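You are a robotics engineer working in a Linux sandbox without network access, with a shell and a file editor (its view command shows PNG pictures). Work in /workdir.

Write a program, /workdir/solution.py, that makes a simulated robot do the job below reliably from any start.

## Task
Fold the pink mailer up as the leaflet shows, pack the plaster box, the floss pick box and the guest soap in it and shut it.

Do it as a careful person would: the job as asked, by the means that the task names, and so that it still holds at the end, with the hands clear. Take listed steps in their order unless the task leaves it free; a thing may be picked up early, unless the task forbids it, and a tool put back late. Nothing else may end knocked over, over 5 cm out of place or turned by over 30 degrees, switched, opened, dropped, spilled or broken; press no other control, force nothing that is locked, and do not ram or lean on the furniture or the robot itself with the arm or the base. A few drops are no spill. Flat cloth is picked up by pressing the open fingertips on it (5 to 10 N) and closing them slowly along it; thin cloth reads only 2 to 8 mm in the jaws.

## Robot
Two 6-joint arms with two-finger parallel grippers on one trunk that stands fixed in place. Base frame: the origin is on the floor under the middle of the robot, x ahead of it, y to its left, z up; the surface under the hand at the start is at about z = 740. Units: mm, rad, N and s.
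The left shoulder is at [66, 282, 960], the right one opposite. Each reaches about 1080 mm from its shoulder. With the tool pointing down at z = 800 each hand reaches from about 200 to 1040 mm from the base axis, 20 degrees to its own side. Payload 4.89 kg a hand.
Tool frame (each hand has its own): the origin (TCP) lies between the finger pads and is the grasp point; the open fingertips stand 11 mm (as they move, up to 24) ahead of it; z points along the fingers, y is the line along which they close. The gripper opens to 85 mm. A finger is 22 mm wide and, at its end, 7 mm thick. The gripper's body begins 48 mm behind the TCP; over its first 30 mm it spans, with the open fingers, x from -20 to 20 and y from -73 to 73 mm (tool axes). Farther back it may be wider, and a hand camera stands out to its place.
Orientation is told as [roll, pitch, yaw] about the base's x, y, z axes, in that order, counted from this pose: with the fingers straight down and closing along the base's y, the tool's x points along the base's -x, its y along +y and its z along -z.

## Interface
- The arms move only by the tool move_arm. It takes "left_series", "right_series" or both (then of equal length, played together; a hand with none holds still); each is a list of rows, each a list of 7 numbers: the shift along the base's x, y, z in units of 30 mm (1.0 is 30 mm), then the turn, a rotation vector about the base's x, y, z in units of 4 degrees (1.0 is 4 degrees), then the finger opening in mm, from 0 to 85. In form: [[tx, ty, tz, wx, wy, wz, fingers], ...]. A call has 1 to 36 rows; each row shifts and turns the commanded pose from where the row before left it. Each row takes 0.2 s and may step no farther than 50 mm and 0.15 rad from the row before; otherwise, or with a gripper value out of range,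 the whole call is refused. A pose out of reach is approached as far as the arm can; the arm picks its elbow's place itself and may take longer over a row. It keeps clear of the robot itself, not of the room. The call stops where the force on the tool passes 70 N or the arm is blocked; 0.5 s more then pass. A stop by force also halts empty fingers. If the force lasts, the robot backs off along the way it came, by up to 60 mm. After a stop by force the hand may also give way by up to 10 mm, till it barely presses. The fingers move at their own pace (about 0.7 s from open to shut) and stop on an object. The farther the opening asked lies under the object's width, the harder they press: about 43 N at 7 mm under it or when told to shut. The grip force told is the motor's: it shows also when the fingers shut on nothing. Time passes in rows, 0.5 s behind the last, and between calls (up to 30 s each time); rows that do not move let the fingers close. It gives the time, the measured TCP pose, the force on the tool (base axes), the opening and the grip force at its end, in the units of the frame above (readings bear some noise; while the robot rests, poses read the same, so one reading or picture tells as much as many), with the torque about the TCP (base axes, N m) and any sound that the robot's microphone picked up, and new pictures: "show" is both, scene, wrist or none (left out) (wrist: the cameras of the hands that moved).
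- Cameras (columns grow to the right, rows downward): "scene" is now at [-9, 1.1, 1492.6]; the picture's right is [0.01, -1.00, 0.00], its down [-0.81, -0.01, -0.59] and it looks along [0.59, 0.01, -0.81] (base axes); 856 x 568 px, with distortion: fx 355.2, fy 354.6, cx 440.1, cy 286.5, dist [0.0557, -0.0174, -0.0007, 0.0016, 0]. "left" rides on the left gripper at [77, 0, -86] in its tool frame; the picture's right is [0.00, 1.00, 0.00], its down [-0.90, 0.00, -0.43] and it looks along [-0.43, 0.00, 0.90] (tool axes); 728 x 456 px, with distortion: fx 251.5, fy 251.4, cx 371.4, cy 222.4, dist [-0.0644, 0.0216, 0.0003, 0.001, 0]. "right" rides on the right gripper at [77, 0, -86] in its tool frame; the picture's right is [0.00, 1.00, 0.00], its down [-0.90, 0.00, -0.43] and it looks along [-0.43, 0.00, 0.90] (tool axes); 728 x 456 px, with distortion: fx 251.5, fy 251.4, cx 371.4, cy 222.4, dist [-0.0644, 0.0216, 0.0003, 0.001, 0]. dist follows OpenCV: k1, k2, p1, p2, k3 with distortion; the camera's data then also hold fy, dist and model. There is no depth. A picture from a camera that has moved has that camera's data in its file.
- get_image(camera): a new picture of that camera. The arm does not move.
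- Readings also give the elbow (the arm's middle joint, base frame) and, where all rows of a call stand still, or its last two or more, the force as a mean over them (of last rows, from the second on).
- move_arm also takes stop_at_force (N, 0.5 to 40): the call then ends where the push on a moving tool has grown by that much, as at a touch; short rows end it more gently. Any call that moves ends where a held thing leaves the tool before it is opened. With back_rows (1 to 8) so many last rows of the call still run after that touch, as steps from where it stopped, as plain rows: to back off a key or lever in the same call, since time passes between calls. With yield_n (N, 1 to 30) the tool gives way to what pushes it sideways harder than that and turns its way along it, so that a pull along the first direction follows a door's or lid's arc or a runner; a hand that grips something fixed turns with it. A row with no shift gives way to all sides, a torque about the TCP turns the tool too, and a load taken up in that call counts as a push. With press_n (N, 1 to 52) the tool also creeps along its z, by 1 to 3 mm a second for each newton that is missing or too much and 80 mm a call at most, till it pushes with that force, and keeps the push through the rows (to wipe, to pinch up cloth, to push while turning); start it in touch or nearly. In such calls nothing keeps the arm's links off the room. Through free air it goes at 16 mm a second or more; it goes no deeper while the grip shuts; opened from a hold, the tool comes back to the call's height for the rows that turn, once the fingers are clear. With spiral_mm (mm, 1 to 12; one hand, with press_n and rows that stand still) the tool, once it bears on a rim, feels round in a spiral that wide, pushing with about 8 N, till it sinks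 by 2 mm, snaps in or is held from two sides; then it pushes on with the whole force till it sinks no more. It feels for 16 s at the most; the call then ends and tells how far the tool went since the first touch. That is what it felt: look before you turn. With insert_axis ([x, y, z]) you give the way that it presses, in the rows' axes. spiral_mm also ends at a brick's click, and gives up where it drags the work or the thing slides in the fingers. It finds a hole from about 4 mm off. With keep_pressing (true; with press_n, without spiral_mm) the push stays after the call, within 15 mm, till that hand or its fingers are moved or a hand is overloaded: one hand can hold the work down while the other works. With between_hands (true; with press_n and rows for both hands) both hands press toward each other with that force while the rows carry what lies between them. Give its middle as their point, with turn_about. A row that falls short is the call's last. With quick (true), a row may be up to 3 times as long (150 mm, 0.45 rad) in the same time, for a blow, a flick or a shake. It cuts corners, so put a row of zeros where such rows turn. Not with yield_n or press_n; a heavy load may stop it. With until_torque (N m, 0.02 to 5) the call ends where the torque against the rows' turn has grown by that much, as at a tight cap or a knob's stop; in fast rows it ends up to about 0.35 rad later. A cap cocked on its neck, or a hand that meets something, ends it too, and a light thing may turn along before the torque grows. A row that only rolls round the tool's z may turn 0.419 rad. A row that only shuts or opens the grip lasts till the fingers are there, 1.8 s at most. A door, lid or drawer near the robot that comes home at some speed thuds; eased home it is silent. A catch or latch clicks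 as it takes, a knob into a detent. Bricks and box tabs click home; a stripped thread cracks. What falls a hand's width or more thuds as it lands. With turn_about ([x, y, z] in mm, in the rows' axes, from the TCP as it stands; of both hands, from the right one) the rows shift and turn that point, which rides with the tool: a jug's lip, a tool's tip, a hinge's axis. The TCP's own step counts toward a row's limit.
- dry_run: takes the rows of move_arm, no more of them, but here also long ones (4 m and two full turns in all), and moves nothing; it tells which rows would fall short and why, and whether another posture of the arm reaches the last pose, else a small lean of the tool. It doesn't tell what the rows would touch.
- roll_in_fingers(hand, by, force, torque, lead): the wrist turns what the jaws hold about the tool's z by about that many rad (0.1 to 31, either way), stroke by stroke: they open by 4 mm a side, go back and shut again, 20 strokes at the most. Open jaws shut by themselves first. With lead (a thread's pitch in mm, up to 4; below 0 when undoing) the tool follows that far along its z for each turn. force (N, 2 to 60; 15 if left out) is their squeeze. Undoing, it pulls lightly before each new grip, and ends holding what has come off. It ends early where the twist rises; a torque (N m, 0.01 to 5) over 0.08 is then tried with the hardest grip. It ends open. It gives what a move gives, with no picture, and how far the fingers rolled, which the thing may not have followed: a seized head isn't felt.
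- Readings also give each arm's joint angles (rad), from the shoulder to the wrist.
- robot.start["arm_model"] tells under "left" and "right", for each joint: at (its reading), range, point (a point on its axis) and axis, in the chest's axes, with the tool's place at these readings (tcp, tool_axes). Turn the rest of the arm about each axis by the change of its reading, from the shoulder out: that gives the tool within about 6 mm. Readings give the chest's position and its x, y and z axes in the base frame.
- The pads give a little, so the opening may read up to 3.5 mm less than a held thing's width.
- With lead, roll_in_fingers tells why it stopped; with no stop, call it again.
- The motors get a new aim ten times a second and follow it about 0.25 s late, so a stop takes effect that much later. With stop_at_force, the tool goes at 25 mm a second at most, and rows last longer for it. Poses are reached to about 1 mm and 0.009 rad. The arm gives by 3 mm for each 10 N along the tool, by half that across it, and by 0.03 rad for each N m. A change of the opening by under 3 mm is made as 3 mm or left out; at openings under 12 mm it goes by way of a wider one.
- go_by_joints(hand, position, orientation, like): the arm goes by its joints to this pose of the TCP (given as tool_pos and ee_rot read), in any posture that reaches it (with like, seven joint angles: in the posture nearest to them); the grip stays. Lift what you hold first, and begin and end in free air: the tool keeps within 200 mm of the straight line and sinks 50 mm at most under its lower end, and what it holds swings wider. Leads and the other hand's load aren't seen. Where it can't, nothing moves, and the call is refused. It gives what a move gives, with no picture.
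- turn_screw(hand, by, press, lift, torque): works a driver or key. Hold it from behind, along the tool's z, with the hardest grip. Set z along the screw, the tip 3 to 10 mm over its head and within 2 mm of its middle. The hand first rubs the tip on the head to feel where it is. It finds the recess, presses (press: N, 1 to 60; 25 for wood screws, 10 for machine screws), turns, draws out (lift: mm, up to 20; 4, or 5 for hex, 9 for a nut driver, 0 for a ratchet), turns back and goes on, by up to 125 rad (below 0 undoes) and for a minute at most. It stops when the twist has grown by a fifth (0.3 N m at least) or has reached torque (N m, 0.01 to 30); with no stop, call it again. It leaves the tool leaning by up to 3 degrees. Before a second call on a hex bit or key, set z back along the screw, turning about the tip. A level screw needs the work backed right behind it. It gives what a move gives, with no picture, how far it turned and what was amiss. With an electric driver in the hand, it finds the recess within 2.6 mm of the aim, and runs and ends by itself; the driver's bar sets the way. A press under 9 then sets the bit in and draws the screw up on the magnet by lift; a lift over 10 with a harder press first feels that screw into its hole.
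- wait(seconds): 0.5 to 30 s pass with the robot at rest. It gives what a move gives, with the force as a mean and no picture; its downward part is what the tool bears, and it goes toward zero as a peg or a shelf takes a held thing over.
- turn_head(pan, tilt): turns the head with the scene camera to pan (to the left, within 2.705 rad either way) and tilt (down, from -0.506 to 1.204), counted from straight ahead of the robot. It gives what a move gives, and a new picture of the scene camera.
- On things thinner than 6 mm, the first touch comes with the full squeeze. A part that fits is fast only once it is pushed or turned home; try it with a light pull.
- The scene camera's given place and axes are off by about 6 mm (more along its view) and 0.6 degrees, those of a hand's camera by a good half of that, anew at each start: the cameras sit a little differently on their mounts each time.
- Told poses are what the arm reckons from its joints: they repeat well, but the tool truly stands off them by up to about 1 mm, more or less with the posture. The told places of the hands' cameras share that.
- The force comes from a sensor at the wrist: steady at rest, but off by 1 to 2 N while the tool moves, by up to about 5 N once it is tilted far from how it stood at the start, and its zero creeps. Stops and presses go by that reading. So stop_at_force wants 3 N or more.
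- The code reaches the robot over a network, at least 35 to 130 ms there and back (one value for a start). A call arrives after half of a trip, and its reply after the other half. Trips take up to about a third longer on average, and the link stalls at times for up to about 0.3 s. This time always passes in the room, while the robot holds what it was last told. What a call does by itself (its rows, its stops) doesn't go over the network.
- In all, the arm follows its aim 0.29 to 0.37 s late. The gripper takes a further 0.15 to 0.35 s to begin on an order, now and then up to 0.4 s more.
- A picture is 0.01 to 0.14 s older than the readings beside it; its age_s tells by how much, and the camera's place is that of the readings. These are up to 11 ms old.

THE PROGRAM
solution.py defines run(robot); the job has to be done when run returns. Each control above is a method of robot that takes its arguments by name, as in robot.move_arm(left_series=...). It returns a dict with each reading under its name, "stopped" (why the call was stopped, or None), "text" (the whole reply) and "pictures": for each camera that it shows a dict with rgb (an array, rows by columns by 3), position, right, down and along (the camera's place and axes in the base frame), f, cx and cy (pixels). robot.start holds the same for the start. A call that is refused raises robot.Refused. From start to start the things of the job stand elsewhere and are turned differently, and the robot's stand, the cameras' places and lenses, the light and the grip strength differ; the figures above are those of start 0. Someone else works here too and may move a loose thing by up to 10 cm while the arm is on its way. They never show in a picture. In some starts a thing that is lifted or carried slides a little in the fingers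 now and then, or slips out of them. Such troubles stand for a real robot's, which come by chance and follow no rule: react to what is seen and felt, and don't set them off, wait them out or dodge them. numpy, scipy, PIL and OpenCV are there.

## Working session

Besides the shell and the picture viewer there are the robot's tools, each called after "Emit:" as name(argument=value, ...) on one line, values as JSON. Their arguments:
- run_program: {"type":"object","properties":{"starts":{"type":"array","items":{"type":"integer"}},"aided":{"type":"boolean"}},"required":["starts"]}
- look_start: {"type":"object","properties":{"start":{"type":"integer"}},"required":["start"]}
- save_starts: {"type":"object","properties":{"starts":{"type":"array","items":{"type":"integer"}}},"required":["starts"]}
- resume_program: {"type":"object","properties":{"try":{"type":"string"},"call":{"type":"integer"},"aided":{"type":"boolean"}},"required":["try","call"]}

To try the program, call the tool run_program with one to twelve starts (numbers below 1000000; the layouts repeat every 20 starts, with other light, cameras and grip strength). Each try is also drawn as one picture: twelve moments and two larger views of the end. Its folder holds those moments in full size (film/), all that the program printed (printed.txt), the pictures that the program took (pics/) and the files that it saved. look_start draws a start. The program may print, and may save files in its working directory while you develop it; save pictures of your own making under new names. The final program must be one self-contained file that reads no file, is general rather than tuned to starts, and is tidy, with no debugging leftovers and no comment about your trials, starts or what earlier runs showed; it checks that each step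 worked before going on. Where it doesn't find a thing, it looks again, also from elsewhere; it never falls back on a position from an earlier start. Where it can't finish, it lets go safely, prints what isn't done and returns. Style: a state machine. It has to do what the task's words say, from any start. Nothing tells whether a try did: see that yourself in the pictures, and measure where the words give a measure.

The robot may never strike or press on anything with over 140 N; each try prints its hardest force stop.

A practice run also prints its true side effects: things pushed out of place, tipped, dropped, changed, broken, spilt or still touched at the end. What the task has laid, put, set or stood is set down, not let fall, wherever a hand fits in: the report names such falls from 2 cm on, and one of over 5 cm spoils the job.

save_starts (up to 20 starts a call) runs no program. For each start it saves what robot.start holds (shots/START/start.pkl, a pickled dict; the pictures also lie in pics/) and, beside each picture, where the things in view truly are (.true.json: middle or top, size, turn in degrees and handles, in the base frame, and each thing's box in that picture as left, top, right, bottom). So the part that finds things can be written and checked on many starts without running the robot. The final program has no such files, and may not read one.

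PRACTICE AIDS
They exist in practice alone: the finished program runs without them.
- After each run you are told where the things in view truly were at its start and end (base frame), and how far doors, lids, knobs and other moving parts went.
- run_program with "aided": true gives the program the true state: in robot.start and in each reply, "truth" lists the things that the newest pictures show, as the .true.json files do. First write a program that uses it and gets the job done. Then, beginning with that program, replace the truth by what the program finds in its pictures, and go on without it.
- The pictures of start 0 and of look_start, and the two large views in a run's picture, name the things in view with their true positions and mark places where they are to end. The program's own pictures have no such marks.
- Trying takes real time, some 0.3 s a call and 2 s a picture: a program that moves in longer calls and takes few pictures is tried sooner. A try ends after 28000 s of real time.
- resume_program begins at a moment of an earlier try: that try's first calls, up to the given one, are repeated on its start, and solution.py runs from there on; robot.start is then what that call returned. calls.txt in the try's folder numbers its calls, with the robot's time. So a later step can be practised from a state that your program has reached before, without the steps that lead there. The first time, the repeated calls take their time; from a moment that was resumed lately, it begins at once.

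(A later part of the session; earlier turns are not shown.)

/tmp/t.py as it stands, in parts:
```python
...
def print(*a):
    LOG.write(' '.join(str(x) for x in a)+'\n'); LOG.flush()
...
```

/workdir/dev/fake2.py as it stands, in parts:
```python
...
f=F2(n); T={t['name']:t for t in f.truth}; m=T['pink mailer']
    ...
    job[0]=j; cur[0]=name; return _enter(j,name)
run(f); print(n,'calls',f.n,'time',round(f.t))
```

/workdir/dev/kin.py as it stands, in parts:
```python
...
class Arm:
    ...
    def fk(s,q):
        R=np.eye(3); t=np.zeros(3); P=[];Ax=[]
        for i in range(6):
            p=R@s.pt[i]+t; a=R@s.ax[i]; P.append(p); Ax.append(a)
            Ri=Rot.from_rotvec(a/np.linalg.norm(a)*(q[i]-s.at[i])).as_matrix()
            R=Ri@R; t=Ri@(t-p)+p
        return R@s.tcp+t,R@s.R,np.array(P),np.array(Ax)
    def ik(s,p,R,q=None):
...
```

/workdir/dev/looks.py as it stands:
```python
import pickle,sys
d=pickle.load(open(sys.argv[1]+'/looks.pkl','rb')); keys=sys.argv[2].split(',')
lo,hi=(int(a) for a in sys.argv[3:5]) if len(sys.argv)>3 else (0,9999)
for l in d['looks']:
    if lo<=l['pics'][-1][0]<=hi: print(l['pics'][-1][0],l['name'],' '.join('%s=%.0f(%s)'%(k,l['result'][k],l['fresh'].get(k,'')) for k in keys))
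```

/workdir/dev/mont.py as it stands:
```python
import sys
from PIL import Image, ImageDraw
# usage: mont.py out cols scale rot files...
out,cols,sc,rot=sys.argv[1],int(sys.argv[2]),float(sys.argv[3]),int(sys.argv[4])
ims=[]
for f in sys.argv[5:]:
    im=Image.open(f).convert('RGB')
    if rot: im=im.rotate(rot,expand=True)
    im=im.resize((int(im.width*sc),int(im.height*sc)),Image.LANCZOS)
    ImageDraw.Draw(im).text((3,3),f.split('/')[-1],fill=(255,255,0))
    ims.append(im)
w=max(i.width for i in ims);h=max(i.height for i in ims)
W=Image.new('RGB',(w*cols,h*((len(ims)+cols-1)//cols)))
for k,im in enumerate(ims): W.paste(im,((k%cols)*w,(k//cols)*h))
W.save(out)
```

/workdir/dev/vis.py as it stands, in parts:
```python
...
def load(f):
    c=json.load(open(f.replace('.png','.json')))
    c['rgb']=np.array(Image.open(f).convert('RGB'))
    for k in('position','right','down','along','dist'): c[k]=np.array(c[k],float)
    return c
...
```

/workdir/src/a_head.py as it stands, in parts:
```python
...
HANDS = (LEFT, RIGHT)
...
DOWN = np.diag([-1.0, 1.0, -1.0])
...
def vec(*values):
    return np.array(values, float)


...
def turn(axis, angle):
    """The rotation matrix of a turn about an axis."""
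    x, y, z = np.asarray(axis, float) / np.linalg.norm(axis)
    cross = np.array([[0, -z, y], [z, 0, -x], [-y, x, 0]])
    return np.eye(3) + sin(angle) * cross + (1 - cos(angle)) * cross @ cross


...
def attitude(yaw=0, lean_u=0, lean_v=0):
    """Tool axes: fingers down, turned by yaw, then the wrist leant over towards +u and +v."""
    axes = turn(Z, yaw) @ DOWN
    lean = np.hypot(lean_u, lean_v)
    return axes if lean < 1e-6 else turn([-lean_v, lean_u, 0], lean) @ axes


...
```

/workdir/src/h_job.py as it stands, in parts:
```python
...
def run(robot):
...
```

```bash
cd /workdir && grep -n -A28 "^lock the left wall" runs/021_start11/verbose.txt | cut -c1-200; grep -n -A40 "^pick the plaster" runs/021_start18/verbose.txt | cut -c1-200 | head -60
```

```text
110:lock the left wall t=221
111-    137 t=224 m5  l[-17.7  94.8  16.9] e[ 0.3 -0.1 -0.3] F[-1.1 -1.7  0.2] o10.1/4  
112-    138 t=225 m4 press,inser,keep_ l[-17.3  95.1   6.4] e[  0.5   0.1 -10.8] F[-6.  -5.2 34.3] o9.6/2  ['heard: click, click']
113-    139 t=227 m3  l[-17.4  95.4   6.2] e[ 0.2  0.3 -0.2] F[-8.4 -3.4 30.1] o9.1/31  
114-  #142 M493,249,-0.5 e[-1.4 -1.4  0.5] 300/51 301/52 301/52 1.3s  
115-fold the right back ear in t=227
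116-    143 t=230 m3 press,inser,keep_ l[-16.6  97.3   5.9] e[ 0.4  1.4 -0.5] F[ 4.5  1.3 11.5] o9.1/30  
117-    144 t=232 m5  r[-62.2 -59.6 109.5] e[ -1.2  -0.5 -18.1] F[ 0.1  0.6 -0.3] o49.9/0  
118-    145 t=235 m11  r[ -19.5 -200.   119.7] e[ 0.6 -0.1 -0.3] F[-0.5  2.3  0.8] o49.9/0  
119-    146 t=243 m35  r[ 39.9 -59.2  19.7] e[-0.5 -0.8 -0.3] F[-1.5  3.4  2.1] o0.0/26  
120-    147 t=245 m6  r[  -0.  -225.4   50.3] e[-0.2 -0.4  0.2] F[-0.4  4.2  1.8] o0.0/26  
121-  #150 M490,250,-1.0 e[0.3 0.4 0. ] back=88(89) rbea=85 494/24 0.4s  
122-fold the right front ear in t=245
123-    151 t=251 m22  r[-40.7 -59.1  19.8] e[-0.4 -0.8 -0.3] F[0.3 3.2 2.6] o0.0/26  
124-    152 t=253 m6  r[  -0.2 -225.8   50.4] e[-0.3 -0.8  0.4] F[-1.5  3.8  2. ] o0.0/25  
125-  #155 M489,250,-1.0 e[-0.9 -0.   0. ] back=88(89) rfea=84 513/14 0.4s  
126-lift the right lining t=253
127-    156 t=257 m16  r[  -0. -271.    4.] e[ 0.1 -0.  -0. ] F[-0.2 -0.3  0.6] o0.0/26  
128-    157 t=260 m13 stop_ r[   0.1 -271.2   -0.5] e[ 0.2 -0.3  4.5] F[-0.   0.1  0.5] o0.0/26 in row 11 (right hand): changed by as much as was asked 
129-    158 t=263 m10  r[   0.3 -262.9   -0.5] e[ 0.2 -0.1 -0.5] F[ 0.1 -2.2  0.4] o0.0/26  
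130-    159 t=264 m4  r[   0.3 -260.8   -0.2] e[ 0.2 -1.4 -0.2] F[-0.3 -5.8  0.3] o0.0/26  
131-    160 t=266 m4  r[   0.5 -259.2   -0.4] e[ 0.4 -2.  -0.4] F[-0.1 -8.6  0.3] o0.0/25  
132-    161 t=267 m3  r[   0.2 -259.    -0.4] e[ 0.1 -2.8 -0.4] F[  0.7 -10.2   0.2] o0.0/26  
133-    162 t=271 m15  r[   0.4 -224.5   64.7] e[ 0.2 -1.1  1.9] F[-0.2 -5.3  5.8] o0.0/26  
134-    163 t=273 m6  r[  -0.4 -270.7  120.4] e[-0.3  0.3  0.4] F[-0.4  0.2  0. ] o0.0/26  
135-  #166 M487,251,-0.6 e[-2.2  0.8  0.4] rli=16(18) 527/18 0.3s  
136-roll the right wall t=273
137-    167 t=278 m19  r[ -18.  -137.3  119.3] e[-0.   0.1 -0. ] F[ 0.2 -0.9  1.9] o49.7/0  
138-    168 t=284 m22  r[-17.3 -94.5  23.2] e[0.6 1.  6. ] F[-3.3 -0.5 15. ] o9.1/32  
135:pick the plaster box t=279
136-    158 t=283 m6  r[-14. -95.  98.] e[ -0.9  -1.2 -24.5] F[-0.  -0.3 -0.2] o44.7/0  
137-    159 t=284 m4  r[ -24.3 -104.6  119.6] e[  5.6  90.7 -29.6] F[0.  0.9 0. ] o44.7/0 in row 3 (left hand): passed its limit at 70 N  
138-    160 t=286 m3 press,inser,keep_ l[-10.7  94.7   6.3] e[ 0.1 -1.2 -0.4] F[ 2.8 -1.  12.8] o9.1/43  
139-    161 t=287 m4  r[ -30.5 -190.2  151. ] e[-0.7 -0.2  1. ] F[-0.1 -0.5 -0.3] o44.7/0  
140-    162 t=290 m6  l[-12.2  95.1 113.9] e[-1.2  0.4 -8.8] F[-0.1  0.6  0.8] o45.2/0  
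141-    163 t=292 m4  l[-29.6 190.  150.8] e[0.4 0.  0.7] F[-1.1  0.6  0.8] o45.2/0  
142-    164 t=293 m2  l[ 19.8 219.4 169.9] e[-0.2 -0.6 -0.1] F[-1.7  0.8  1.2] o0.0/31  
143-    165 t=296 m10  r[  33.3 -395.   129.8] e[-0.6  0.6  1.7] F[-0.5 -0.2  0.3] o68.1/0  
144-  #166 right plast (([ 570. , -156.5]), -76) e[ 0.  -0.5  0. ]
145-    167 t=298 m2  r[  30.5 -397.8   48.6] e[-0.3  1.3  2.5] F[-0.2 -0.7  0.1] o68.1/0  
146-  #168 right plast (([ 570.5, -157. ]), -76) e[ 0.5 -1.   0. ]
147-    169 t=300 m6 stop_ r[  30.9 -399.6   11.7] e[-0.5 -0.1 -0.4] F[-0.4 -0.7  0.2] o68.1/0  
148-    170 t=303 m2  r[  30.9 -400.     7.3] e[-0.6 -0.1 -0.9] F[-0.  -0.4  0.2] o51.5/0 in row 2 (right hand): the held thing left the tool ['heard: crack']
149-    171 t=304 m1  r[  32.1 -399.8    7.9] e[0.6 0.2 0.1] F[-0.2 -0.5  0.2] o49.1/0  
150-    172 t=305 m2  r[  32.1 -399.8    7.5] e[0.6 0.2 0.2] F[-0.1 -0.8 -0.1] o46.3/4  
151-    173 t=307 m4  r[  31.1 -399.5   92.1] e[-0.3 -0.1 -0. ] F[-0.2 -0.4 -0.3] o68.1/0  
152-  FAILED
153:pick the plaster box (again 1) t=307
154-    174 t=308 m1  r[  31.3 -399.5  128. ] e[-0.1  0.  -0.1] F[-0.1 -0.3 -0.4] o68.1/0  
155-  #175 right plast (([ 571., -157.]), -76) e[ 0. -1.  0.]
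156-    176 t=309 m2  r[  31.8 -399.6   45.8] e[-0.1 -0.1 -0.3] F[ 0.1 -0.2  0.1] o68.1/0  
157-  #177 right plast (([ 570., -157.]), -76) e[-1. -1.  0.]
158-    178 t=312 m6 stop_ r[  30.5 -399.2   12. ] e[-0.4  0.2 -0.1] F[-0.5 -0.2  0.7] o68.1/0  
159-    179 t=313 m2  r[  30.6 -399.7    7.8] e[-0.4  0.2 -0. ] F[-0.  -0.4  1. ] o49.1/0  
160-    180 t=314 m2  r[  30.5 -399.8    7.3] e[-0.5  0.2 -0. ] F[-0.  -0.1  0.5] o46.3/1  
161-    181 t=316 m4  r[  30.6 -399.4   92.2] e[-0.3  0.  -0. ] F[ 0.1 -0.6  0.4] o68.4/0  
162-  FAILED
163:pick the plaster box (again 2) t=316
164-    182 t=317 m1  r[  30.5 -399.3  128.4] e[-0.4  0.1  0.2] F[-0.2 -0.4 -0.6] o68.4/0  
165-  #183 right plast (([ 569.5, -157. ]), -76) e[ 0.5 -1.   0. ]
166-    184 t=319 m2  r[  30.5 -399.6   45.8] e[ 0.1 -0.2 -0.4] F[-0.2 -0.5  0.1] o68.4/0  
167-  #185 right plast (([ 570.5, -156.5]), -76) e[ 1.5 -0.5  0. ]
168-    186 t=321 m6 stop_ r[  31.8 -398.6   12.6] e[0.4 0.4 0.4] F[-0.1 -0.3  0.5] o68.4/0  
169-    187 t=323 m2  r[  32.  -399.1    8.1] e[0.5 0.4 0.4] F[-0.3 -0.3 -0.2] o48.4/0  
170-    188 t=324 m2  r[  32.  -399.     7.8] e[0.5 0.5 0.5] F[ 0.1 -0.5  0.6] o46.3/3  
171-    189 t=326 m4  r[  31.2 -398.6   92.5] e[-0.2  0.3  0.4] F[-0.4 -0.5 -0.9] o68.1/0  
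172-  FAILED
173:pick the plaster box (again 3) t=326
174-    190 t=327 m1  r[  31.1 -398.7  127.8] e[-0.3  0.2 -0.3] F[-0.2 -0.4 -0.5] o68.1/0  
175-  #191 right plast (([ 571., -157.]), -76) e[ 0. -1.  0.]
176-    192 t=328 m2  r[  32.  -399.4   46.4] e[0.1 0.1 0.3] F[-0.3 -0.4 -0.1] o68.1/0  
177-  #193 right plast (([ 572.5, -156.5]), -76) e[ 1.5 -0.5  0. ]
178-    194 t=331 m6 stop_ r[  33.3 -399.    12.3] e[-0.1  0.   0.2] F[-0.4 -0.3  0.3] o68.1/0  
179-    195 t=332 m2  r[  33.5 -399.5    8. ] e[0.  0.  0.2] F[-0.1 -0.3  0.2] o49.1/0  
180-    196 t=333 m2  r[  33.5 -399.6    7.6] e[0.  0.  0.3] F[-0.3 -0.8  0.6] o46.3/4  
181-    197 t=335 m4  r[  33.2 -399.    92.1] e[-0.2  0.  -0. ] F[-0.  -0.2 -0.6] o68.1/0  
182-  FAILED
183:pick the plaster box (again 4) t=335
184-    198 t=336 m1  r[  33.1 -399.1  128.7] e[-0.3 -0.1  0.6] F[-0.2 -0.4 -0.5] o68.1/0  
185-  #199 right plast (([ 572.5, -156.5]), -76) e[ 0.5 -1.5  0. ]
186-    200 t=338 m2  r[  33.  -398.9   46.3] e[-0.4  0.1  0.2] F[-0.  -0.3  0. ] o68.1/0  
187-  #201 right plast (([ 574., -156.]), -76) e[ 2. -1.  0.]
188-    202 t=340 m6 stop_ r[  34.6 -398.3   12.3] e[-0.3  0.2  0.2] F[ 0.3 -0.4  0.3] o68.1/0  
189-    203 t=341 m2  r[  34.6 -398.8    8. ] e[-0.4  0.2  0.2] F[ 0.2 -0.3  0.4] o49.1/0  
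190-    204 t=342 m2  r[  34.6 -398.9    7.7] e[-0.4  0.2  0.3] F[ 0.1 -0.3  0.4] o46.8/1  
191-    205 t=344 m4  r[  35.  -398.2   93.2] e[0.1 0.3 1. ] F[-0.2 -0.5 -0.2] o68.4/0  
192-  FAILED
193:pick the plaster box (again 5) t=344
194-    206 t=345 m1  r[  34.9 -398.4  128.6] e[0.  0.1 0.4] F[-0.2 -0.4 -0.3] o68.4/0  
```

```bash
cd /workdir && for s in 11 13 15 16 17 25; do echo == $s; awk '/^pick the/{p=1} /^pack the/{p=0} p' runs/021_start$s/verbose.txt | grep -A3 "stop_ r" | grep -v "^--" | cut -c1-170 | sed 's/e\[[^]]*\]//' ; done | head -90; cat runs/021_start18/printed.txt | tail -5; ls runs/021_start18
```

```text
== 11
    184 t=305 m6 stop_ r[-120.3 -419.7   12.2]  F[-0.   0.4  0.4] o67.9/0  
    185 t=307 m2  r[-120.1 -419.3    7.8]  F[0.1 0.6 0.2] o49.7/2  
    186 t=308 m2  r[-120.1 -419.3    7.8]  F[-0.5  0.3  1.4] o49.2/10  
    187 t=310 m3  r[-120.2 -419.5   51.9]  F[-0.2  0.8 -0.5] o49.2/10  
    202 t=329 m6 stop_ r[ -26.9 -464.6   12.2]  F[-0.1  0.5  0.5] o66.7/0  
    203 t=330 m2  r[ -26.8 -464.     8.1]  F[-0.2  0.4  0.4] o48.0/2  
    204 t=332 m2  r[ -26.8 -464.     8. ]  F[-0.   0.4  0.9] o47.3/10  
    205 t=333 m3  r[ -25.8 -464.2   51.9]  F[-0.1  0.3 -0.5] o47.3/10  
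    220 t=354 m6 stop_ r[  46.9 -502.8   12.2]  F[-0.   0.3  1.1] o64.8/0  
    221 t=355 m2  r[  47.  -502.4    8.4]  F[-0.1  0.2  1.3] o46.1/17  
    222 t=357 m3  r[  46.7 -502.5   52.4]  F[ 0.2  0.7 -0.9] o46.1/17  
== 13
    185 t=305 m6 stop_ r[  26.9 -367.1   11.8]  F[-0.2 -0.3  0.7] o68.4/0  
    186 t=306 m2  r[  27.3 -367.1    7.4]  F[-0.2 -0.5  1. ] o49.6/4  
    187 t=308 m2  r[  27.3 -367.1    7.5]  F[ 0.2 -0.3  1.2] o49.2/13  
    188 t=309 m3  r[  27.5 -367.3   51.8]  F[-0.4 -0.6 -0.3] o49.2/13  
    203 t=328 m6 stop_ r[  31.2 -451.5   11.7]  F[-0.2 -0.4  0.8] o64.3/0  
    204 t=330 m2  r[  31.6 -451.4    8.2]  F[-0.3 -0.3  0.6] o47.6/3  
    205 t=331 m2  r[  31.6 -451.4    8.2]  F[-0.7 -0.4  1.2] o47.2/12  
    206 t=332 m3  r[  31.2 -451.4   51.8]  F[-0.3 -0.6  0.1] o47.2/13  
    221 t=352 m6 stop_ r[  28.9 -534.1   11.5]  F[-0.7 -0.5  0.5] o62.8/0  
    222 t=354 m2  r[  29.3 -534.1    8.1]  F[-0.7 -0.3  0.7] o46.0/18  
    223 t=355 m3  r[  29.  -534.2   52.5]  F[-0.2 -0.1 -0.2] o46.0/17  
== 15
    189 t=308 m6 stop_ r[-135.4 -381.5   12.5]  F[-0.2 -0.8  1.1] o68.4/0  
    190 t=310 m2  r[-135.2 -382.2    8.3]  F[-0.  -0.5  1. ] o50.0/3  
    191 t=311 m2  r[-135.1 -382.1    8.2]  F[ 0.1 -0.5  1.6] o49.2/14  
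    192 t=312 m3  r[-135.5 -381.7   52.9]  F[ 0.3 -0.9  0.4] o49.2/15  
    207 t=333 m6 stop_ r[ -50.9 -421.9   12.7]  F[ 0.4 -0.9  1.1] o67.2/0  
    208 t=334 m2  r[ -50.7 -421.5    8.4]  F[ 0.3 -0.7  1.3] o48.0/3  
    209 t=336 m2  r[ -50.7 -421.5    8.5]  F[ 0.2 -0.9  1.6] o47.2/12  
    210 t=337 m3  r[ -51.1 -421.4   52.1]  F[ 0.  -0.7  0.1] o47.2/12  
    225 t=357 m6 stop_ r[  24.  -460.    12.6]  F[-0.1 -0.1  0.8] o64.8/0  
    226 t=358 m2  r[  24.2 -459.5    8.7]  F[-0.3 -0.6  1.1] o46.0/17  
    227 t=360 m3  r[  23.8 -459.6   52.3]  F[-0.3 -0.8  0.1] o46.0/17  
== 16
    192 t=344 m6 stop_ r[ 114.6 -372.5   13.2]  F[-0.6  0.8  0.4] o68.4/0  
    193 t=346 m2  r[ 114.8 -373.     8. ]  F[-0.3  0.6  0.6] o50.0/3  
    194 t=347 m2  r[ 114.8 -372.9    8.1]  F[-0.5  0.6  1.1] o49.2/13  
    195 t=348 m3  r[ 114.4 -373.    52.1]  F[-0.4 -0.  -0.4] o49.2/14  
    210 t=370 m6 stop_ r[  36.9 -407.6   12.6]  F[-0.7  0.3  1. ] o67.2/0  
    211 t=372 m2  r[  37.1 -408.1    8.2]  F[-0.7  0.2  0.8] o47.6/3  
    212 t=373 m2  r[  37.1 -408.1    8.4]  F[-0.9  0.4  1.1] o47.2/14  
    213 t=374 m3  r[  37.2 -408.3   52. ]  F[-0.2  0.2 -0.4] o47.2/14  
    228 t=396 m6 stop_ r[ -37.8 -441.    12.8]  F[-0.5  0.3  0.5] o65.6/0  
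    229 t=398 m2  r[ -37.8 -441.6    8.7]  F[-0.5  0.1  0.4] o46.0/18  
    230 t=399 m3  r[ -38.3 -441.5   52.7]  F[-0.8  0.4 -0.5] o46.0/19  
== 17
    177 t=299 m6 stop_ r[  27.3 -473.9   12.6]  F[-0.9 -0.3  0.5] o68.0/0  
    178 t=301 m2  r[  27.4 -473.8    8.3]  F[ 0.2 -1.2  0.6] o50.0/3  
    179 t=303 m2  r[  27.4 -473.8    8.3]  F[-0.1 -0.7  0.9] o49.6/9  
    180 t=304 m3  r[  26.8 -474.2   52.5]  F[-1.  -0.8 -0.1] o49.6/9  
    195 t=324 m6 stop_ r[ 103.5 -506.    12.4]  F[-0.3 -1.   0.8] o66.8/0  
    196 t=325 m2  r[ 103.7 -505.5    8.2]  F[-0.3 -1.   0.8] o48.0/1  
    197 t=327 m2  r[ 103.7 -505.6    8.3]  F[-0.4 -0.8  0.9] o47.6/9  
    198 t=328 m3  r[ 103.5 -505.9   51.9]  F[-0.4 -0.8  0.4] o47.6/9  
    213 t=348 m6 stop_ r[ 182.1 -537.5   11.3]  F[0.9 0.  0.3] o64.8/0  
    214 t=354 m2  r[ 182.3 -537.     7.3]  F[ 0.8 -0.2  0.6] o46.1/2  
    215 t=356 m2  r[ 182.3 -537.     7.4]  F[1.1 0.  0.8] o46.1/21  
    216 t=357 m3  r[ 182.  -536.9   51.7]  F[ 0.4 -1.  -0.1] o46.1/20  
== 25
    218 t=370 m6 stop_ r[-139.  -416.7   12.2]  F[-0.2 -0.2  0.2] o67.9/0  
    219 t=371 m2  r[-138.5 -416.7    8. ]  F[-0.4 -0.1 -0.2] o49.7/3  
    220 t=373 m2  r[-138.4 -416.7    8.1]  F[-0.6 -0.5  1.1] o48.6/18  
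    221 t=374 m3  r[-138.5 -416.9   52.3]  F[-1.  -0.5  0. ] o48.6/18  
    236 t=394 m6 stop_ r[-155.1 -497.2   12. ]  F[-0.4 -0.1  0.8] o67.2/0  
    237 t=395 m2  r[-154.7 -497.3    7.8]  F[-0.4  0.2  0.5] o47.6/5  
    238 t=397 m2  r[-154.8 -497.3    7.9]  F[-0.5 -0.   1.1] o47.2/19  
    239 t=398 m3  r[-155.5 -497.7   51.7]  F[ 0.2 -0.4 -0.3] o47.2/19  
    254 t=419 m6 stop_ r[-169.3 -579.4   12.2]  F[-0.5  0.1  0.5] o65.1/0  
    255 t=420 m2  r[-169.6 -579.4    8.1]  F[-0.5  0.2  0.6] o45.8/5  
    256 t=422 m2  r[-169.6 -579.4    8.1]  F[-0.4  0.3  0.8] o45.8/21  
    257 t=423 m3  r[-169.8 -579.2   52.4]  F[ 0.1  0.5 -0.4] o45.8/22  
Stopped: it failed 6 times to pick the plaster box. Not done: pick the plaster box, pack the plaster box, pick the floss pick box, pack the floss pick box, pick the guest soap, pack the guest soap, fold the flap, fold the right wing, fold the left wing, shut the lid, stand clear.
calls.txt
film
film.png
log.txt
looks.pkl
pics
printed.txt
solution.py
verbose.txt
```

```bash
cd /workdir && python3 dev/looks.py runs/021_start14 back,lid,flap,front | tail -32; sed -n '/^fold the back up/,$p' runs/021_start14/log.txt | cut -c1-200 | head -50
```

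```text
14 measure the blank back=0(0.0) lid=0() flap=0() front=0()
18 lift the flap back=0() lid=0() flap=0() front=0(0.0)
22 lift the flap back=0() lid=0() flap=0() front=0(0.0)
29 lift the flap back=0(0.0) lid=0(-0.0) flap=0() front=0(0.0)
39 lift the flap back=0(0.1) lid=0(-0.1) flap=5() front=0(0.0)
49 lift the flap back=0(0.1) lid=0(-0.1) flap=27() front=0(0.0)
56 raise the back back=0(0.0) lid=0() flap=27() front=0(0.0)
61 raise the back back=51(51.0) lid=0() flap=30() front=0(0.0)
68 lift the front back=50() lid=0() flap=30() front=0()
72 lift the front back=46() lid=-0() flap=29() front=0()
79 lift the front back=45(45.4) lid=-0(-0.2) flap=29() front=0(0.0)
91 lift the front back=45(45.5) lid=1(-0.2) flap=29() front=20(21.3)
98 fold the back up back=45() lid=1() flap=29() front=20()
102 fold the back up back=44() lid=0() flap=28() front=21(21.1)
109 fold the back up back=43(44.2) lid=0() flap=28() front=21(21.1)
116 fold the back up back=12(11.9) lid=-1() flap=73() front=20(21.1)
123 fold the back up back=11(11.2) lid=-1() flap=72() front=21(21.1)
130 fold the back up back=11(11.2) lid=-1() flap=72() front=21(21.0)
137 fold the back up back=11(11.2) lid=-1() flap=72() front=20(21.0)
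144 fold the back up back=11(11.2) lid=-1() flap=72() front=21(21.0)
151 fold the back up back=11(11.2) lid=-1() flap=72() front=21(21.0)
fold the back up t=127
  #98 M607,247,1.2 e[-1.2  0.5  0.2] 677/78 0.2s  
  #102 M528,245,-0.0 e[-0.5  0.2 -0. ] 650/70 0.2s  
  #109 M528,246,-0.2 e[-1.   1.4 -0.2] 778/91 0.2s  
  #116 M529,246,-0.1 e[-0.4  1.4 -0.1] back=12(12) lbea=-0 rbea=-1(0) 812/110 885/45 1.4s  
  FAILED
fold the back up (again 1) t=168
  #123 M529,247,-0.1 e[-0.5  1.6 -0.1] back=11(11) lbea=-0 rbea=-1(0) 873/49 0.6s  
  FAILED
fold the back up (again 2) t=194
  #130 M529,246,0.0 e[-0.4  1.3  0. ] back=11(11) lbea=-0 rbea=-0(0) 885/40 0.6s  
  FAILED
fold the back up (again 3) t=221
  #137 M529,247,0.0 e[-0.1  1.5  0. ] back=11(11) lbea=-0 rbea=-0(0) 890/43 0.6s  
  FAILED
fold the back up (again 4) t=250
  #144 M529,246,0.1 e[-0.1  1.5  0.1] back=11(11) lbea=0 rbea=-1(0) 888/44 0.6s  
  FAILED
fold the back up (again 5) t=281
  #151 M529,247,0.1 e[-0.1  1.5  0.1] back=11(11) lbea=0 rbea=-1(0) 888/43 0.6s  
  FAILED
end t=317
```

```bash
cd /workdir && for s in 11 13 15 16 17 18 25; do echo == $s; python3 dev/looks.py runs/021_start$s back,lid,flap,front | grep -E "raise the back|fold the back up" | tail -4; done
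```

```text
== 11
46 raise the back back=0(-0.0) lid=0() flap=26() front=0(0.0)
51 raise the back back=52(51.6) lid=0() flap=32() front=0()
89 fold the back up back=46(45.8) lid=-0() flap=30() front=21(21.1)
96 fold the back up back=89(89.8) lid=2() flap=30() front=21()
== 13
46 raise the back back=0(0.0) lid=0() flap=27() front=0(0.0)
51 raise the back back=51(50.8) lid=0() flap=25() front=0()
90 fold the back up back=46(45.3) lid=-0() flap=25() front=19(20.8)
97 fold the back up back=90(90.3) lid=2() flap=28() front=19()
== 15
46 raise the back back=0(0.0) lid=0() flap=27() front=0(0.0)
51 raise the back back=52(51.1) lid=0() flap=26() front=0(0.0)
90 fold the back up back=47(47.0) lid=1() flap=26() front=20(21.5)
97 fold the back up back=90(91.6) lid=2() flap=28() front=20()
== 16
82 raise the back back=0(0.0) lid=0() flap=29() front=21(21.2)
87 raise the back back=52(51.3) lid=0() flap=29() front=21(21.2)
94 fold the back up back=91(91.0) lid=1() flap=29() front=22()
== 17
38 raise the back back=0(0.0) lid=0() flap=27() front=0(0.0)
43 raise the back back=51(51.1) lid=0() flap=28() front=0(0.0)
82 fold the back up back=45(44.8) lid=0() flap=29() front=19(21.3)
89 fold the back up back=90(90.7) lid=1() flap=29() front=19()
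== 18
69 raise the back back=0(0.0) lid=0() flap=29() front=22(21.6)
74 raise the back back=51(51.2) lid=0() flap=29() front=22(21.6)
81 fold the back up back=89(89.7) lid=2() flap=29() front=22()
== 25
78 fold the back up back=52() lid=-1() flap=30() front=22()
82 fold the back up back=47() lid=-1() flap=30() front=21()
89 fold the back up back=47(46.0) lid=-1() flap=30() front=21(23.6)
96 fold the back up back=90(90.5) lid=1() flap=30() front=22()
```

```bash
cd /workdir && grep -n -B6 -A6 "leant" runs/021_start13/verbose.txt | cut -c1-330; ls runs/021_start13/pics | head -3; ls runs/021_start13/film; cat dev/kin.py; grep -l leant runs/02*/verbose.txt
```

```text
113-    139 t=226 m3  l[-17.6  94.7   9.2] e[0.4 0.8 1. ] F[ 1.   2.5 -0.4] o9.2/32  
114-  #142 M490,288,-0.0 e[ 0.2 -0.7 -0. ] lri=90(80) lli=90(100) 546/60 0.2s  
115-fold the right back ear in t=226
116-    143 t=228 m3 press,inser,keep_ l[-18.3  96.2   9.1] e[0.4 0.8 0.9] F[-4.9  1.6 24. ] o9.2/32  
117-    144 t=230 m5  r[-62.  -60.8 110.6] e[ -0.4  -0.  -15.7] F[-0.4 -0.2  0. ] o50.4/0  
118-    145 t=233 m11  r[ -20.2 -199.9  119.4] e[-0.1  0.1 -0.7] F[-1.3 -0.   0.7] o50.4/0  
119:    146 t=241 m35  r[ 39.6 -58.7  20.2] e[-0.8 -0.4  0.1] F[-3.  -0.9 -0.3] o0.0/26  ['the right forearm leant on something, up to 6 N']
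120:    147 t=244 m6  r[  -0.2 -225.1   49.7] e[-0.3 -0.2 -0.4] F[-2.1  0.3 -0.3] o0.0/26  ['the right forearm leant on something, up to 9 N']
121-  #150 M490,288,0.2 e[ 0.3 -1.1  0.2] back=87(88) lri=90(82) lli=90(98) rbea=84(83) 674/48 0.5s  
122-fold the right front ear in t=244
123-    151 t=249 m22  r[-40.4 -58.   19.1] e[-0.   0.3 -1. ] F[-2.  -0.5  0.6] o0.0/26  
124-    152 t=251 m6  r[  -0.1 -224.6   49.5] e[-0.1  0.4 -0.6] F[-2.8  0.4 -0.3] o0.0/26  
125-  #155 M489,289,-0.0 e[-0.2 -0.1 -0. ] back=87(88) rfea=84 677/27 0.5s  
126-lift the right lining t=251
000_left.json
000_left.png
000_right.json
00_0s.png
01_28s.png
02_68s.png
03_95s.png
04_127s.png
05_177s.png
06_226s.png
07_305s.png
08_334s.png
09_374s.png
10_420s.png
11_449s.png
import numpy as np, pickle
from scipy.spatial.transform import Rotation as Rot
R0=np.diag([-1.,1,-1])
class Arm:
    def __init__(s,start,h):
        m=start['arm_model'][h]; s.keep=[0,1,3,4,5,6]
        c=np.array([0,0,960.])
        s.at=np.array(m['at'])[s.keep]; s.rng=np.array(m['range'])[s.keep]
        s.pt=np.array(m['point'])[s.keep]+c; s.ax=np.array(m['axis'])[s.keep]
        s.tcp=np.array(m['tcp'])+c; s.R=np.array(m['tool_axes']).T
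    def fk(s,q):
        R=np.eye(3); t=np.zeros(3); P=[];Ax=[]
        for i in range(6):
            p=R@s.pt[i]+t; a=R@s.ax[i]; P.append(p); Ax.append(a)
            Ri=Rot.from_rotvec(a/np.linalg.norm(a)*(q[i]-s.at[i])).as_matrix()
            R=Ri@R; t=Ri@(t-p)+p
        return R@s.tcp+t,R@s.R,np.array(P),np.array(Ax)
    def ik(s,p,R,q=None):
        q=s.at.copy() if q is None else q.copy()
        for it in range(100):
            t,Rq,P,Ax=s.fk(q)
            e=np.r_[(p-t)/300,Rot.from_matrix(R@Rq.T).as_rotvec()]
            if np.linalg.norm(e)<1e-4: return q,True
            J=np.r_[np.cross(Ax,t-P).T/300,Ax.T]
            dq=J.T@np.linalg.solve(J@J.T+1e-4*np.eye(6),e)
            q+=dq*min(1,0.3/np.abs(dq).max())
        return q,False
if __name__=='__main__':
    np.set_printoptions(precision=2,suppress=True)
    st=pickle.load(open('/workdir/shots/0/start.pkl','rb'))
    L=Arm(st,'left')
    print(L.rng)
    print(L.ik(np.array([349.5,341.1,779.3]),R0))
    print(L.ik(np.array([322,371.5,791.]),R0))
    print(L.ik(np.array([317,371.5,770.]),R0))
    Rl=Rot.from_rotvec([0,-np.radians(20),0]).as_matrix()@R0
    for p in ([506-160,286,754],[506-100,286,800],[506-28,286,777],[506-21,297,854]):
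        q,ok=L.ik(np.array(p,float)-Rl[:,2]*24,Rl); print(p,q,ok,L.fk(q)[2][3:].round().tolist())
runs/021_start13/verbose.txt
```

```bash
cd /workdir && python3 dev/mont.py /tmp/m.png 2 1 0 runs/021_start13/pics/000_scene.png runs/021_start13/film/06_226s.png; python3 - <<'E'
import sys,glob,pickle
sys.path.insert(0,'dev')
from kin import *
exec(''.join(open(f).read() for f in sorted(glob.glob('/workdir/src/*.py'))))
np.set_printoptions(precision=0,suppress=True,linewidth=200)
st=pickle.load(open('shots/13/start.pkl','rb'))
R=Arm(st,'right');L=Arm(st,'left')
M=vec(490,288,740)
for tip,ax in [((0,-225,50),attitude(-90,0,-55)),((100,-130,20),attitude(-90,0,-57)),((105,-95,20),attitude(-90,0,-57)),((40,-58,20),turn(Z,-15)@attitude(-90,0,-57))]:
    q,ok=R.ik(M+tip-ax[:,2]*24,ax); print(ok,np.degrees(q),R.fk(q)[2].round().tolist())
q,ok=L.ik(M+(-18,95,9)+24*Z,DOWN); print(L.fk(q)[2].round().tolist())
import json
for t in json.load(open('shots/13/pics/000_scene.true.json')) if 0 else []: print(t)
E
ls shots/13 shots/13/pics
```

```text
True [ 16.  41. 122. 185.  38. 117.] [[60.0, -420.0, 960.0], [21.0, -288.0, 960.0], [326.0, -335.0, 1280.0], [436.0, -303.0, 905.0], [401.0, -181.0, 905.0], [490.0, -73.0, 885.0]]
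True [ 22.  56.  96. 181.  39. 126.] [[60.0, -420.0, 960.0], [9.0, -292.0, 960.0], [383.0, -284.0, 1200.0], [556.0, -215.0, 855.0], [509.0, -97.0, 856.0], [590.0, 19.0, 850.0]]
True [ 24.  58.  91. 181.  40. 130.] [[60.0, -420.0, 960.0], [3.0, -294.0, 960.0], [385.0, -265.0, 1186.0], [571.0, -181.0, 851.0], [518.0, -65.0, 851.0], [595.0, 54.0, 850.0]]
True [ 34.  58.  98. 205.  56. 154.] [[60.0, -420.0, 960.0], [-16.0, -305.0, 960.0], [355.0, -216.0, 1187.0], [488.0, -128.0, 829.0], [418.0, -22.0, 829.0], [494.0, 95.0, 850.0]]
[[60.0, 420.0, 960.0], [93.0, 286.0, 960.0], [178.0, 442.0, 1368.0], [345.0, 483.0, 1015.0], [375.0, 359.0, 1015.0], [472.0, 383.0, 915.0]]
shots/13:
pics
start.pkl

shots/13/pics:
000_left.json
000_left.png
000_left.true.json
000_right.json
000_right.png
000_right.true.json
000_scene.json
000_scene.png
000_scene.true.json
```

View /tmp/m.png

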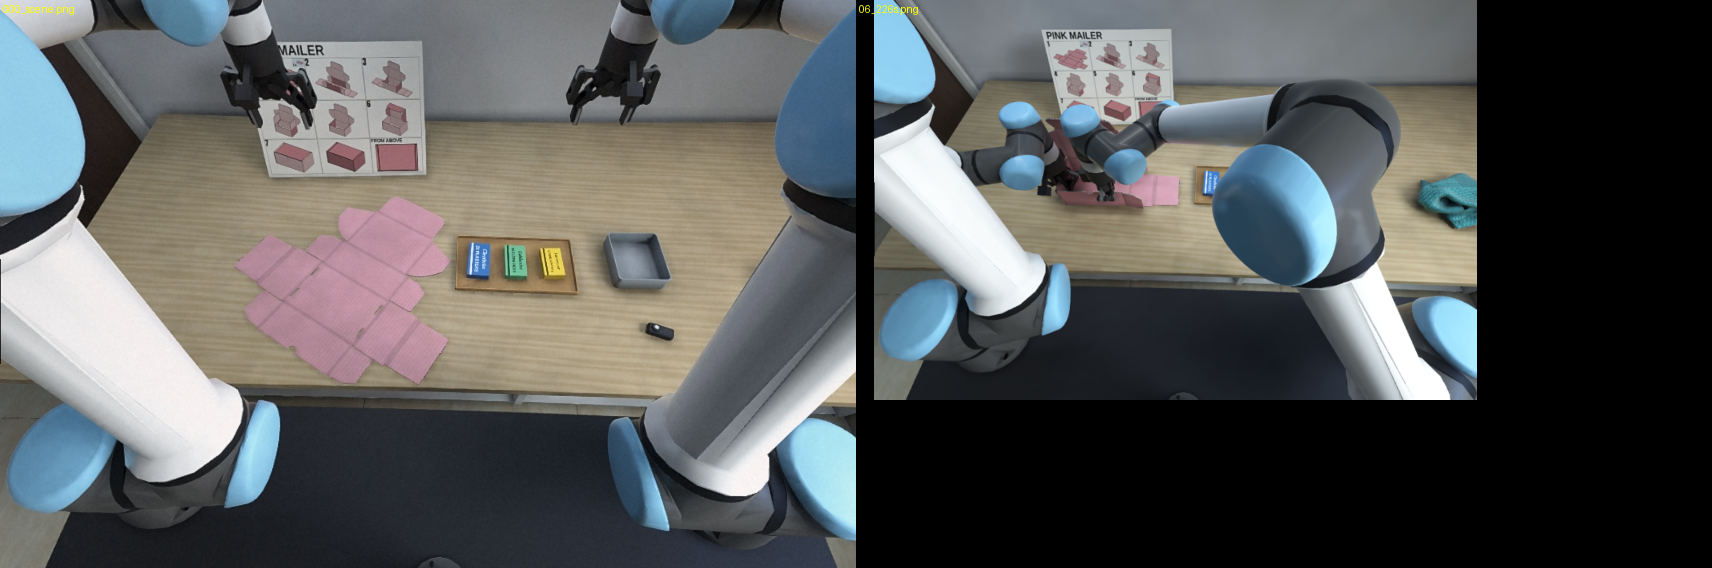

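```bash
cd /workdir && python3 - <<'E'
import json,pickle
d=json.load(open('shots/13/pics/000_scene.true.json'))
for t in (d if isinstance(d,list) else d.get('things',d)):
    if 'pink' not in t['name']: print({k:v for k,v in t.items() if k!='box'})
st=pickle.load(open('shots/13/start.pkl','rb'))
print(st['arm_model']['right'])
E
cat dev/fake.py; tail -5 runs/021_start13/calls.txt | cut -c1-200
```

```text
{'name': 'plaster box', 'centre': [514.0, -75.0, 752.0], 'size': [90.0, 50.0, 17.0], 'yaw': 176.0, 'tilt': 0, 'foot_top_z': [744.0, 761.0]}
{'name': 'floss pick box', 'centre': [513.0, -158.0, 752.0], 'size': [85.0, 48.0, 17.0], 'yaw': 179.0, 'tilt': 0, 'foot_top_z': [744.0, 761.0]}
{'name': 'guest soap', 'centre': [511.0, -241.0, 753.0], 'size': [75.0, 46.0, 18.0], 'yaw': -178.0, 'tilt': 0, 'foot_top_z': [744.0, 762.0]}
{'name': 'mailer leaflet', 'centre': [885.0, 275.0, 873.0], 'size': [420.0, 193.0, 265.0], 'yaw': -87.0, 'tilt': 0, 'foot_top_z': [740.0, 1005.0]}
{'name': 'grey tub', 'centre': [518.0, -425.0, 760.0], 'size': [110.0, 130.0, 40.0], 'yaw': -90.0, 'tilt': 0, 'foot_top_z': [740.0, 780.0]}
{'name': 'order tray', 'centre': [513.0, -158.0, 746.0], 'size': [150.0, 270.0, 12.0], 'yaw': 179.0, 'tilt': 0, 'foot_top_z': [740.0, 752.0]}
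{'at': [-0.00593, 0.34174, 0.0, 1.52193, 1.86366, 1.57062, -0.00524], 'range': [[-2.96706, 2.96706], [-1.65806, 1.95477], [0.0, 0.0], [0.03491, 2.86234], [-1.15192, 4.76475], [-2.96706, 2.96706], [-3.05433, 3.05433]], 'point': [[60.0, -420.0, 0.0], [60.8, -282.0, 0.0], [60.8, -282.0, 0.0], [202.4, -413.8, 400.4], [577.7, -416.1, 287.3], [578.5, -289.1, 287.3], [678.5, -289.7, 187.3]], 'axis': [[0.0, 0.0, 1.0], [0.0059, 1.0, 0.0], [0.0, 0.0, 0.0], [0.0059, 1.0, 0.0], [-0.0059, -1.0, 0.0], [-1.0, 0.0059, 0.0], [0.0, 0.0002, -1.0]], 'slides': [False, False, False, False, False, False, False], 'tcp': [678.5, -289.6, 45.2], 'tool_axes': [[-1.0, 0.0007, 0.0], [0.0007, 1.0, 0.0002], [0.0, 0.0002, -1.0]]}
"""offline reach check: python3 dev/fake.py solution.py start"""
import sys,pickle,json,os,numpy as np
sys.path.insert(0,'/workdir/dev')
from kin import Arm,R0
from scipy.spatial.transform import Rotation as Rot
def segd(p,q,r,s):
    t=np.linspace(0,1,9)[:,None]; a=p+(q-p)*t; b=r+(s-r)*t
    return np.linalg.norm(a[:,None]-b[None],axis=2).min()
class Fake:
    class Refused(Exception): pass
    def __init__(s,n):
        s.start=pickle.load(open('/workdir/shots/%d/start.pkl'%(n%20),'rb'))
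        s.truth=json.load(open('/workdir/shots/%d/pics/000_scene.true.json'%(n%20)))['things']
        s.start['truth']=s.truth
        s.arm={h:Arm(s.start,h) for h in('left','right')}; s.q={h:s.arm[h].at.copy() for h in s.arm}
        s.p={h:np.array(s.start[h+'_tool_pos'],float) for h in s.arm}; s.R={h:Rot.from_euler('xyz',s.start[h+'_ee_rot']).as_matrix()@R0 for h in s.arm}
        s.o={h:85. for h in s.arm}; s.t=0; s.n=0; s.F={h:np.zeros(3) for h in s.arm}; s.trace=[]
    def reply(s,stopped=None):
        s.n+=1
        r={'stopped':stopped,'text':'','clock':s.t,'truth':s.truth,'pictures':{}}
        for h in s.arm:
            r[h+'_tool_pos']=s.p[h].copy(); r[h+'_ee_rot']=Rot.from_matrix(s.R[h]@R0.T).as_euler('xyz'); r[h+'_opening']=s.o[h]; r[h+'_force']=s.F[h]; r[h+'_finger_force']=0
        return r
    def get_image(s,camera): s.t+=.1; return s.reply()
    def wait(s,seconds): s.t+=seconds; return s.reply()
    def caps(s,h):
        t,R,P,Ax=s.arm[h].fk(s.q[h]); z=R[:,2]
        return [('grip',t-z*60,t-z*140,42),('cam',t-z*95+R[:,0]*60,t-z*95+R[:,0]*88,22),('link',t-z*55+R[:,1]*50,t-z*55-R[:,1]*50,20),('tip',t+z*8,t-z*30,14),
                ('w3',t-z*140,t-z*290,42),('w2',t-z*242,P[4]+(P[4]-(t-z*242))*.4,42),('w1',P[4],P[3],42),('fore',P[3],P[2],45)]
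    def move_arm(s,left_series=None,right_series=None,stop_at_force=None,quick=False,**k):
        ser={h:v for h,v in(('left',left_series),('right',right_series)) if v}
        n=len(next(iter(ser.values()))); assert n<=36; bad=set()
        if stop_at_force: n=min(n,max(1,n//2))
        for i in range(n):
            for h,v in ser.items():
                r=np.array(v[i]); m=3 if quick else 1
                assert np.linalg.norm(r[:3])*30<=50*m and np.radians(np.linalg.norm(r[3:6])*4)<=.15*m and 0<=r[6]<=85,r
                s.p[h]=s.p[h]+r[:3]*30; s.R[h]=Rot.from_rotvec(np.radians(r[3:6]*4)).as_matrix()@s.R[h]; s.o[h]=r[6]
                if np.linalg.norm(r[:2])>1e-6: s.F[h]=-np.r_[r[:2],0]/np.linalg.norm(r[:2])*10
                a=s.arm[h]; q,ok=a.ik(s.p[h],s.R[h],s.q[h])
                if not ok: bad.add(h+' unreachable')
                if np.abs(q-s.q[h]).max()>.45*m: bad.add(h+' jump')
                s.q[h]=q
                for j in range(6):
                    if not a.rng[j,0]+.08<q[j]<a.rng[j,1]-.1: bad.add('%s joint%d'%(h,j))
                if abs(np.sin(q[4]))<.25: bad.add(h+' singular')
                for nm,p,e,rad in s.caps(h):
                    if nm not in('tip',) and min(p[2],e[2])-rad*(.8 if nm in('grip','link') else 1)<744: bad.add('%s %s low'%(h,nm))
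            for a in s.caps('left'):
                for b in s.caps('right'):
                    if segd(a[1],a[2],b[1],b[2])<a[3]+b[3]+12: bad.add('near %s-%s'%(a[0],b[0]))
            s.trace.append({h:(s.p[h].copy(),s.R[h].copy(),s.o[h],s.q[h].copy()) for h in s.arm})
        s.t+=n*.2+.65
        if bad: print('call',s.n+1,sorted(bad),{h:(s.p[h].round().tolist(),s.q[h].round(2).tolist()) for h in ser})
        return s.reply('as was asked' if stop_at_force else None)
if __name__=='__main__':
    src=open(sys.argv[1]).read(); n=int(sys.argv[2]); os.makedirs('/tmp/f_start%d'%n,exist_ok=True); os.chdir('/tmp/f_start%d'%n)
    g={}; exec(compile(src,'solution','exec'),g); f=Fake(n); g['run'](f); print('calls',f.n,'time',round(f.t))
273 446.2 s move_arm
274 448.8 s wait
275 448.8 s get_image
276 448.9 s get_image
277 449.0 s get_image
```

```bash
cd /workdir && cat > dev/low.py <<'E'
"""lowest arm points per state: python3 dev/low.py layout"""
import sys,re
src=open('/workdir/dev/fake2.py').read().replace("run(f); print","""
marks=[]
_e2=enter
def enter(j,name):
    i=len(f.trace); r=_e2(j,name); marks.append((name,i,len(f.trace),j.mailer['x'],j.mailer['y'])); return r
run(f)
for name,i,k,x,y in marks:
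    for h in HANDS:
        best=None
        for tr in f.trace[i:k]:
            P=f.arm[h].fk(tr[h][3])[2]
            for j in (3,4):
                if best is None or P[j][2]<best[0][2]: best=(P[j],j,np.degrees(tr[h][3]))
        if best and best[0][2]<880: print('%-28s'%name,h[0],round(x),round(y),*best)
print""")
exec(src)
E
python3 dev/low.py 13; grep -n "146 \|147 " runs/021_start13/calls.txt | head -3; ls runs/021_start13/pics | sed -n 100,130p | tr '\n' ' '
```

```text
The mailer is folded, packed and shut.
fold the right back ear in   r 500 290 [ 497. -126.  830.] 3 [ 33.  58.  97. 204.  56. 154.]
fold the right front ear in  r 500 290 [ 400. -211.  843.] 3 [ 31.  51. 119. 208.  44. 137.]
fold the right wing          r 500 290 [ 556. -153.  862.] 3 [ 28.  57.  91. 203.  33. 149.]
13 calls 151 time 376
146:146 240.8 s move_arm
147:147 243.6 s move_arm
119_left.png 120_right.json 120_right.png 126_scene.json 126_scene.png 127_left.json 127_left.png 128_right.json 128_right.png 131_scene.json 131_scene.png 132_left.json 132_left.png 133_right.json 133_right.png 136_scene.json 136_scene.png 137_left.json 137_left.png 138_right.json 138_right.png 141_scene.json 141_scene.png 142_left.json 142_left.png 143_right.json 143_right.png 151_scene.json 151_scene.png 152_left.json 152_left.png 
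```

```bash
cd /workdir && for s in 11 13 15 16 17 18 25; do grep -A8 "^fold the right back ear" runs/021_start$s/log.txt | grep "#" | head -1 | cut -c1-30; done; for n in 0 1 2 3 4 5 6 7 8 9 10 11 12 14 15 16 17 18 19; do (python3 dev/low.py $n > /tmp/low$n.txt 2>&1 &) ; done; sleep 100; for n in 0 1 2 3 4 5 6 7 8 9 10 11 12 14 15 16 17 18 19; do echo $n $(grep "right back ear" /tmp/low$n.txt); done; cat /tmp/low*.txt | grep " l " | head; nproc
```

```text
  #150 M490,250,-1.0 e[0.3 0.4
  #150 M490,288,0.2 e[ 0.3 -1.
  #153 M498,246,0.5 e[-0.7  1.
  #148 M471,213,-1.8 e[-0.5  0
  #143 M512,230,-1.9 e[-0.6 -1
  #134 M534,243,1.7 e[-0.7  0.
  #152 M493,238,-0.7 e[ 0.6 -1
0 fold the right back ear in r 460 230 [ 448. -188. 831.] 3 [ 30. 54. 110. 212. 54. 151.]
1 fold the right back ear in r 500 295 [428. -15. 830.] 4 [ 34. 58. 96. 204. 56. 154.]
2 fold the right back ear in r 460 245 [ 452. -172. 831.] 3 [ 31. 55. 108. 211. 55. 153.]
3 fold the right back ear in r 470 230 [393. -77. 832.] 4 [ 29. 54. 109. 210. 53. 151.]
4 fold the right back ear in r 510 275 [436. -34. 831.] 4 [ 31. 58. 98. 204. 55. 153.]
5 fold the right back ear in r 500 245 [423. -63. 832.] 4 [ 29. 56. 103. 206. 53. 151.]
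6 fold the right back ear in r 480 235 [403. -72. 832.] 4 [ 29. 55. 107. 209. 53. 151.]
7 fold the right back ear in r 500 270 [ 492. -147. 830.] 3 [ 31. 57. 100. 205. 55. 153.]
8 fold the right back ear in r 500 240 [ 484. -178. 832.] 3 [ 29. 56. 104. 206. 53. 150.]
9 fold the right back ear in r 480 245 [404. -63. 831.] 4 [ 30. 55. 106. 209. 54. 152.]
10 fold the right back ear in r 460 230 [384. -78. 831.] 4 [ 30. 54. 110. 212. 54. 151.]
11 fold the right back ear in r 500 245 [ 485. -173. 832.] 3 [ 29. 56. 103. 206. 53. 151.]
12 fold the right back ear in r 495 245 [ 481. -173. 832.] 3 [ 30. 56. 104. 207. 53. 151.]
14 fold the right back ear in r 510 245 [433. -62. 832.] 4 [ 29. 56. 102. 205. 53. 150.]
15 fold the right back ear in r 455 240 [380. -69. 831.] 4 [ 31. 54. 109. 212. 55. 152.]
16 fold the right back ear in r 465 210 [387. -96. 833.] 4 [ 28. 54. 112. 212. 52. 150.]
17 fold the right back ear in r 520 245 [ 502. -174. 832.] 3 [ 28. 57. 101. 204. 52. 150.]
18 fold the right back ear in r 525 245 [ 507. -173. 833.] 3 [ 28. 57. 100. 203. 52. 150.]
19 fold the right back ear in r 515 290 [442. -20. 830.] 4 [ 32. 59. 95. 202. 55. 153.]
2
```

```bash
cd /workdir && python3 - <<'E'
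import json,pickle,sys,glob
for n in range(20):
    d=json.load(open(f'shots/{n}/pics/000_scene.true.json'))['things']
    print(n,'; '.join('%s %d,%d top%d'%(t['name'][:12],t['centre'][0],t['centre'][1],t['foot_top_z'][1]) for t in d if 'pink' not in t['name'] and 'foot_top_z' in t and t['name'] not in('plaster box','floss pick box','guest soap','mailer leaflet')))
sys.path.insert(0,'dev')
from kin import *
exec(''.join(open(f).read() for f in sorted(glob.glob('/workdir/src/*.py'))))
np.set_printoptions(precision=0,suppress=True,linewidth=200)
st=pickle.load(open('shots/13/start.pkl','rb'))
R=Arm(st,'right')
for M in (vec(490,288,740),vec(460,220,740)):
  for end,tip in ((1,(40,-58,20)),(-1,(-40,-58,20))):
    for lean in (57,53,50,47):
        out=[]
        for yaw in (15,10,5,0,-5):
            ax=turn(Z,-end*yaw)@attitude(-90,0,-lean)
            q,ok=R.ik(M+tip-ax[:,2]*24,ax,np.radians([33,58,97,204,56,154])); out.append(R.fk(q)[2][3][2])
        print(M,end,lean,np.array(out))
E
```

```text
0 order tray 542,-198 top752; grey tub 568,-475 top780
1 order tray 600,-105 top752
2 order tray 571,-114 top752; grey tub 568,-425 top780
3 grey tub 568,-475 top780
4 order tray 601,-143 top752; grey tub 618,-425 top780
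5 grey tub 518,-525 top780
6 order tray 572,-359 top752; grey tub 568,-625 top780
7 order tray 543,-203 top752
8 order tray 570,-332 top752
9 order tray 611,-158 top752
10 order tray 513,-188 top752
11 grey tub 518,-475 top780; order tray 437,-211 top752
12 grey tub 568,-575 top780; order tray 431,-251 top752
13 grey tub 518,-425 top780; order tray 513,-158 top752
14 order tray 653,-229 top752
15 
16 order tray 488,-196 top752; grey tub 568,-475 top780
17 order tray 593,-280 top752; grey tub 618,-625 top780
18 order tray 491,-181 top752
19 order tray 576,-265 top752; grey tub 618,-575 top780
[490. 288. 740.] 1 57 [829. 833. 838. 844. 851.]
[490. 288. 740.] 1 53 [849. 853. 858. 864. 871.]
[490. 288. 740.] 1 50 [864. 868. 872. 878. 885.]
[490. 288. 740.] 1 47 [878. 882. 886. 892. 898.]
[490. 288. 740.] -1 57 [864. 854. 846. 839. 834.]
[490. 288. 740.] -1 53 [883. 874. 866. 859. 854.]
[490. 288. 740.] -1 50 [896. 887. 880. 874. 869.]
[490. 288. 740.] -1 47 [908. 900. 894. 888. 883.]
[460. 220. 740.] 1 57 [832. 836. 842. 850. 859.]
[460. 220. 740.] 1 53 [852. 856. 862. 869. 878.]
[460. 220. 740.] 1 50 [866. 871. 876. 883. 891.]
[460. 220. 740.] 1 47 [880. 885. 890. 896. 904.]
[460. 220. 740.] -1 57 [874. 862. 852. 844. 838.]
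[460. 220. 740.] -1 53 [891. 881. 872. 864. 858.]
[460. 220. 740.] -1 50 [903. 894. 885. 878. 872.]
[460. 220. 740.] -1 47 [914. 906. 898. 892. 886.]
```

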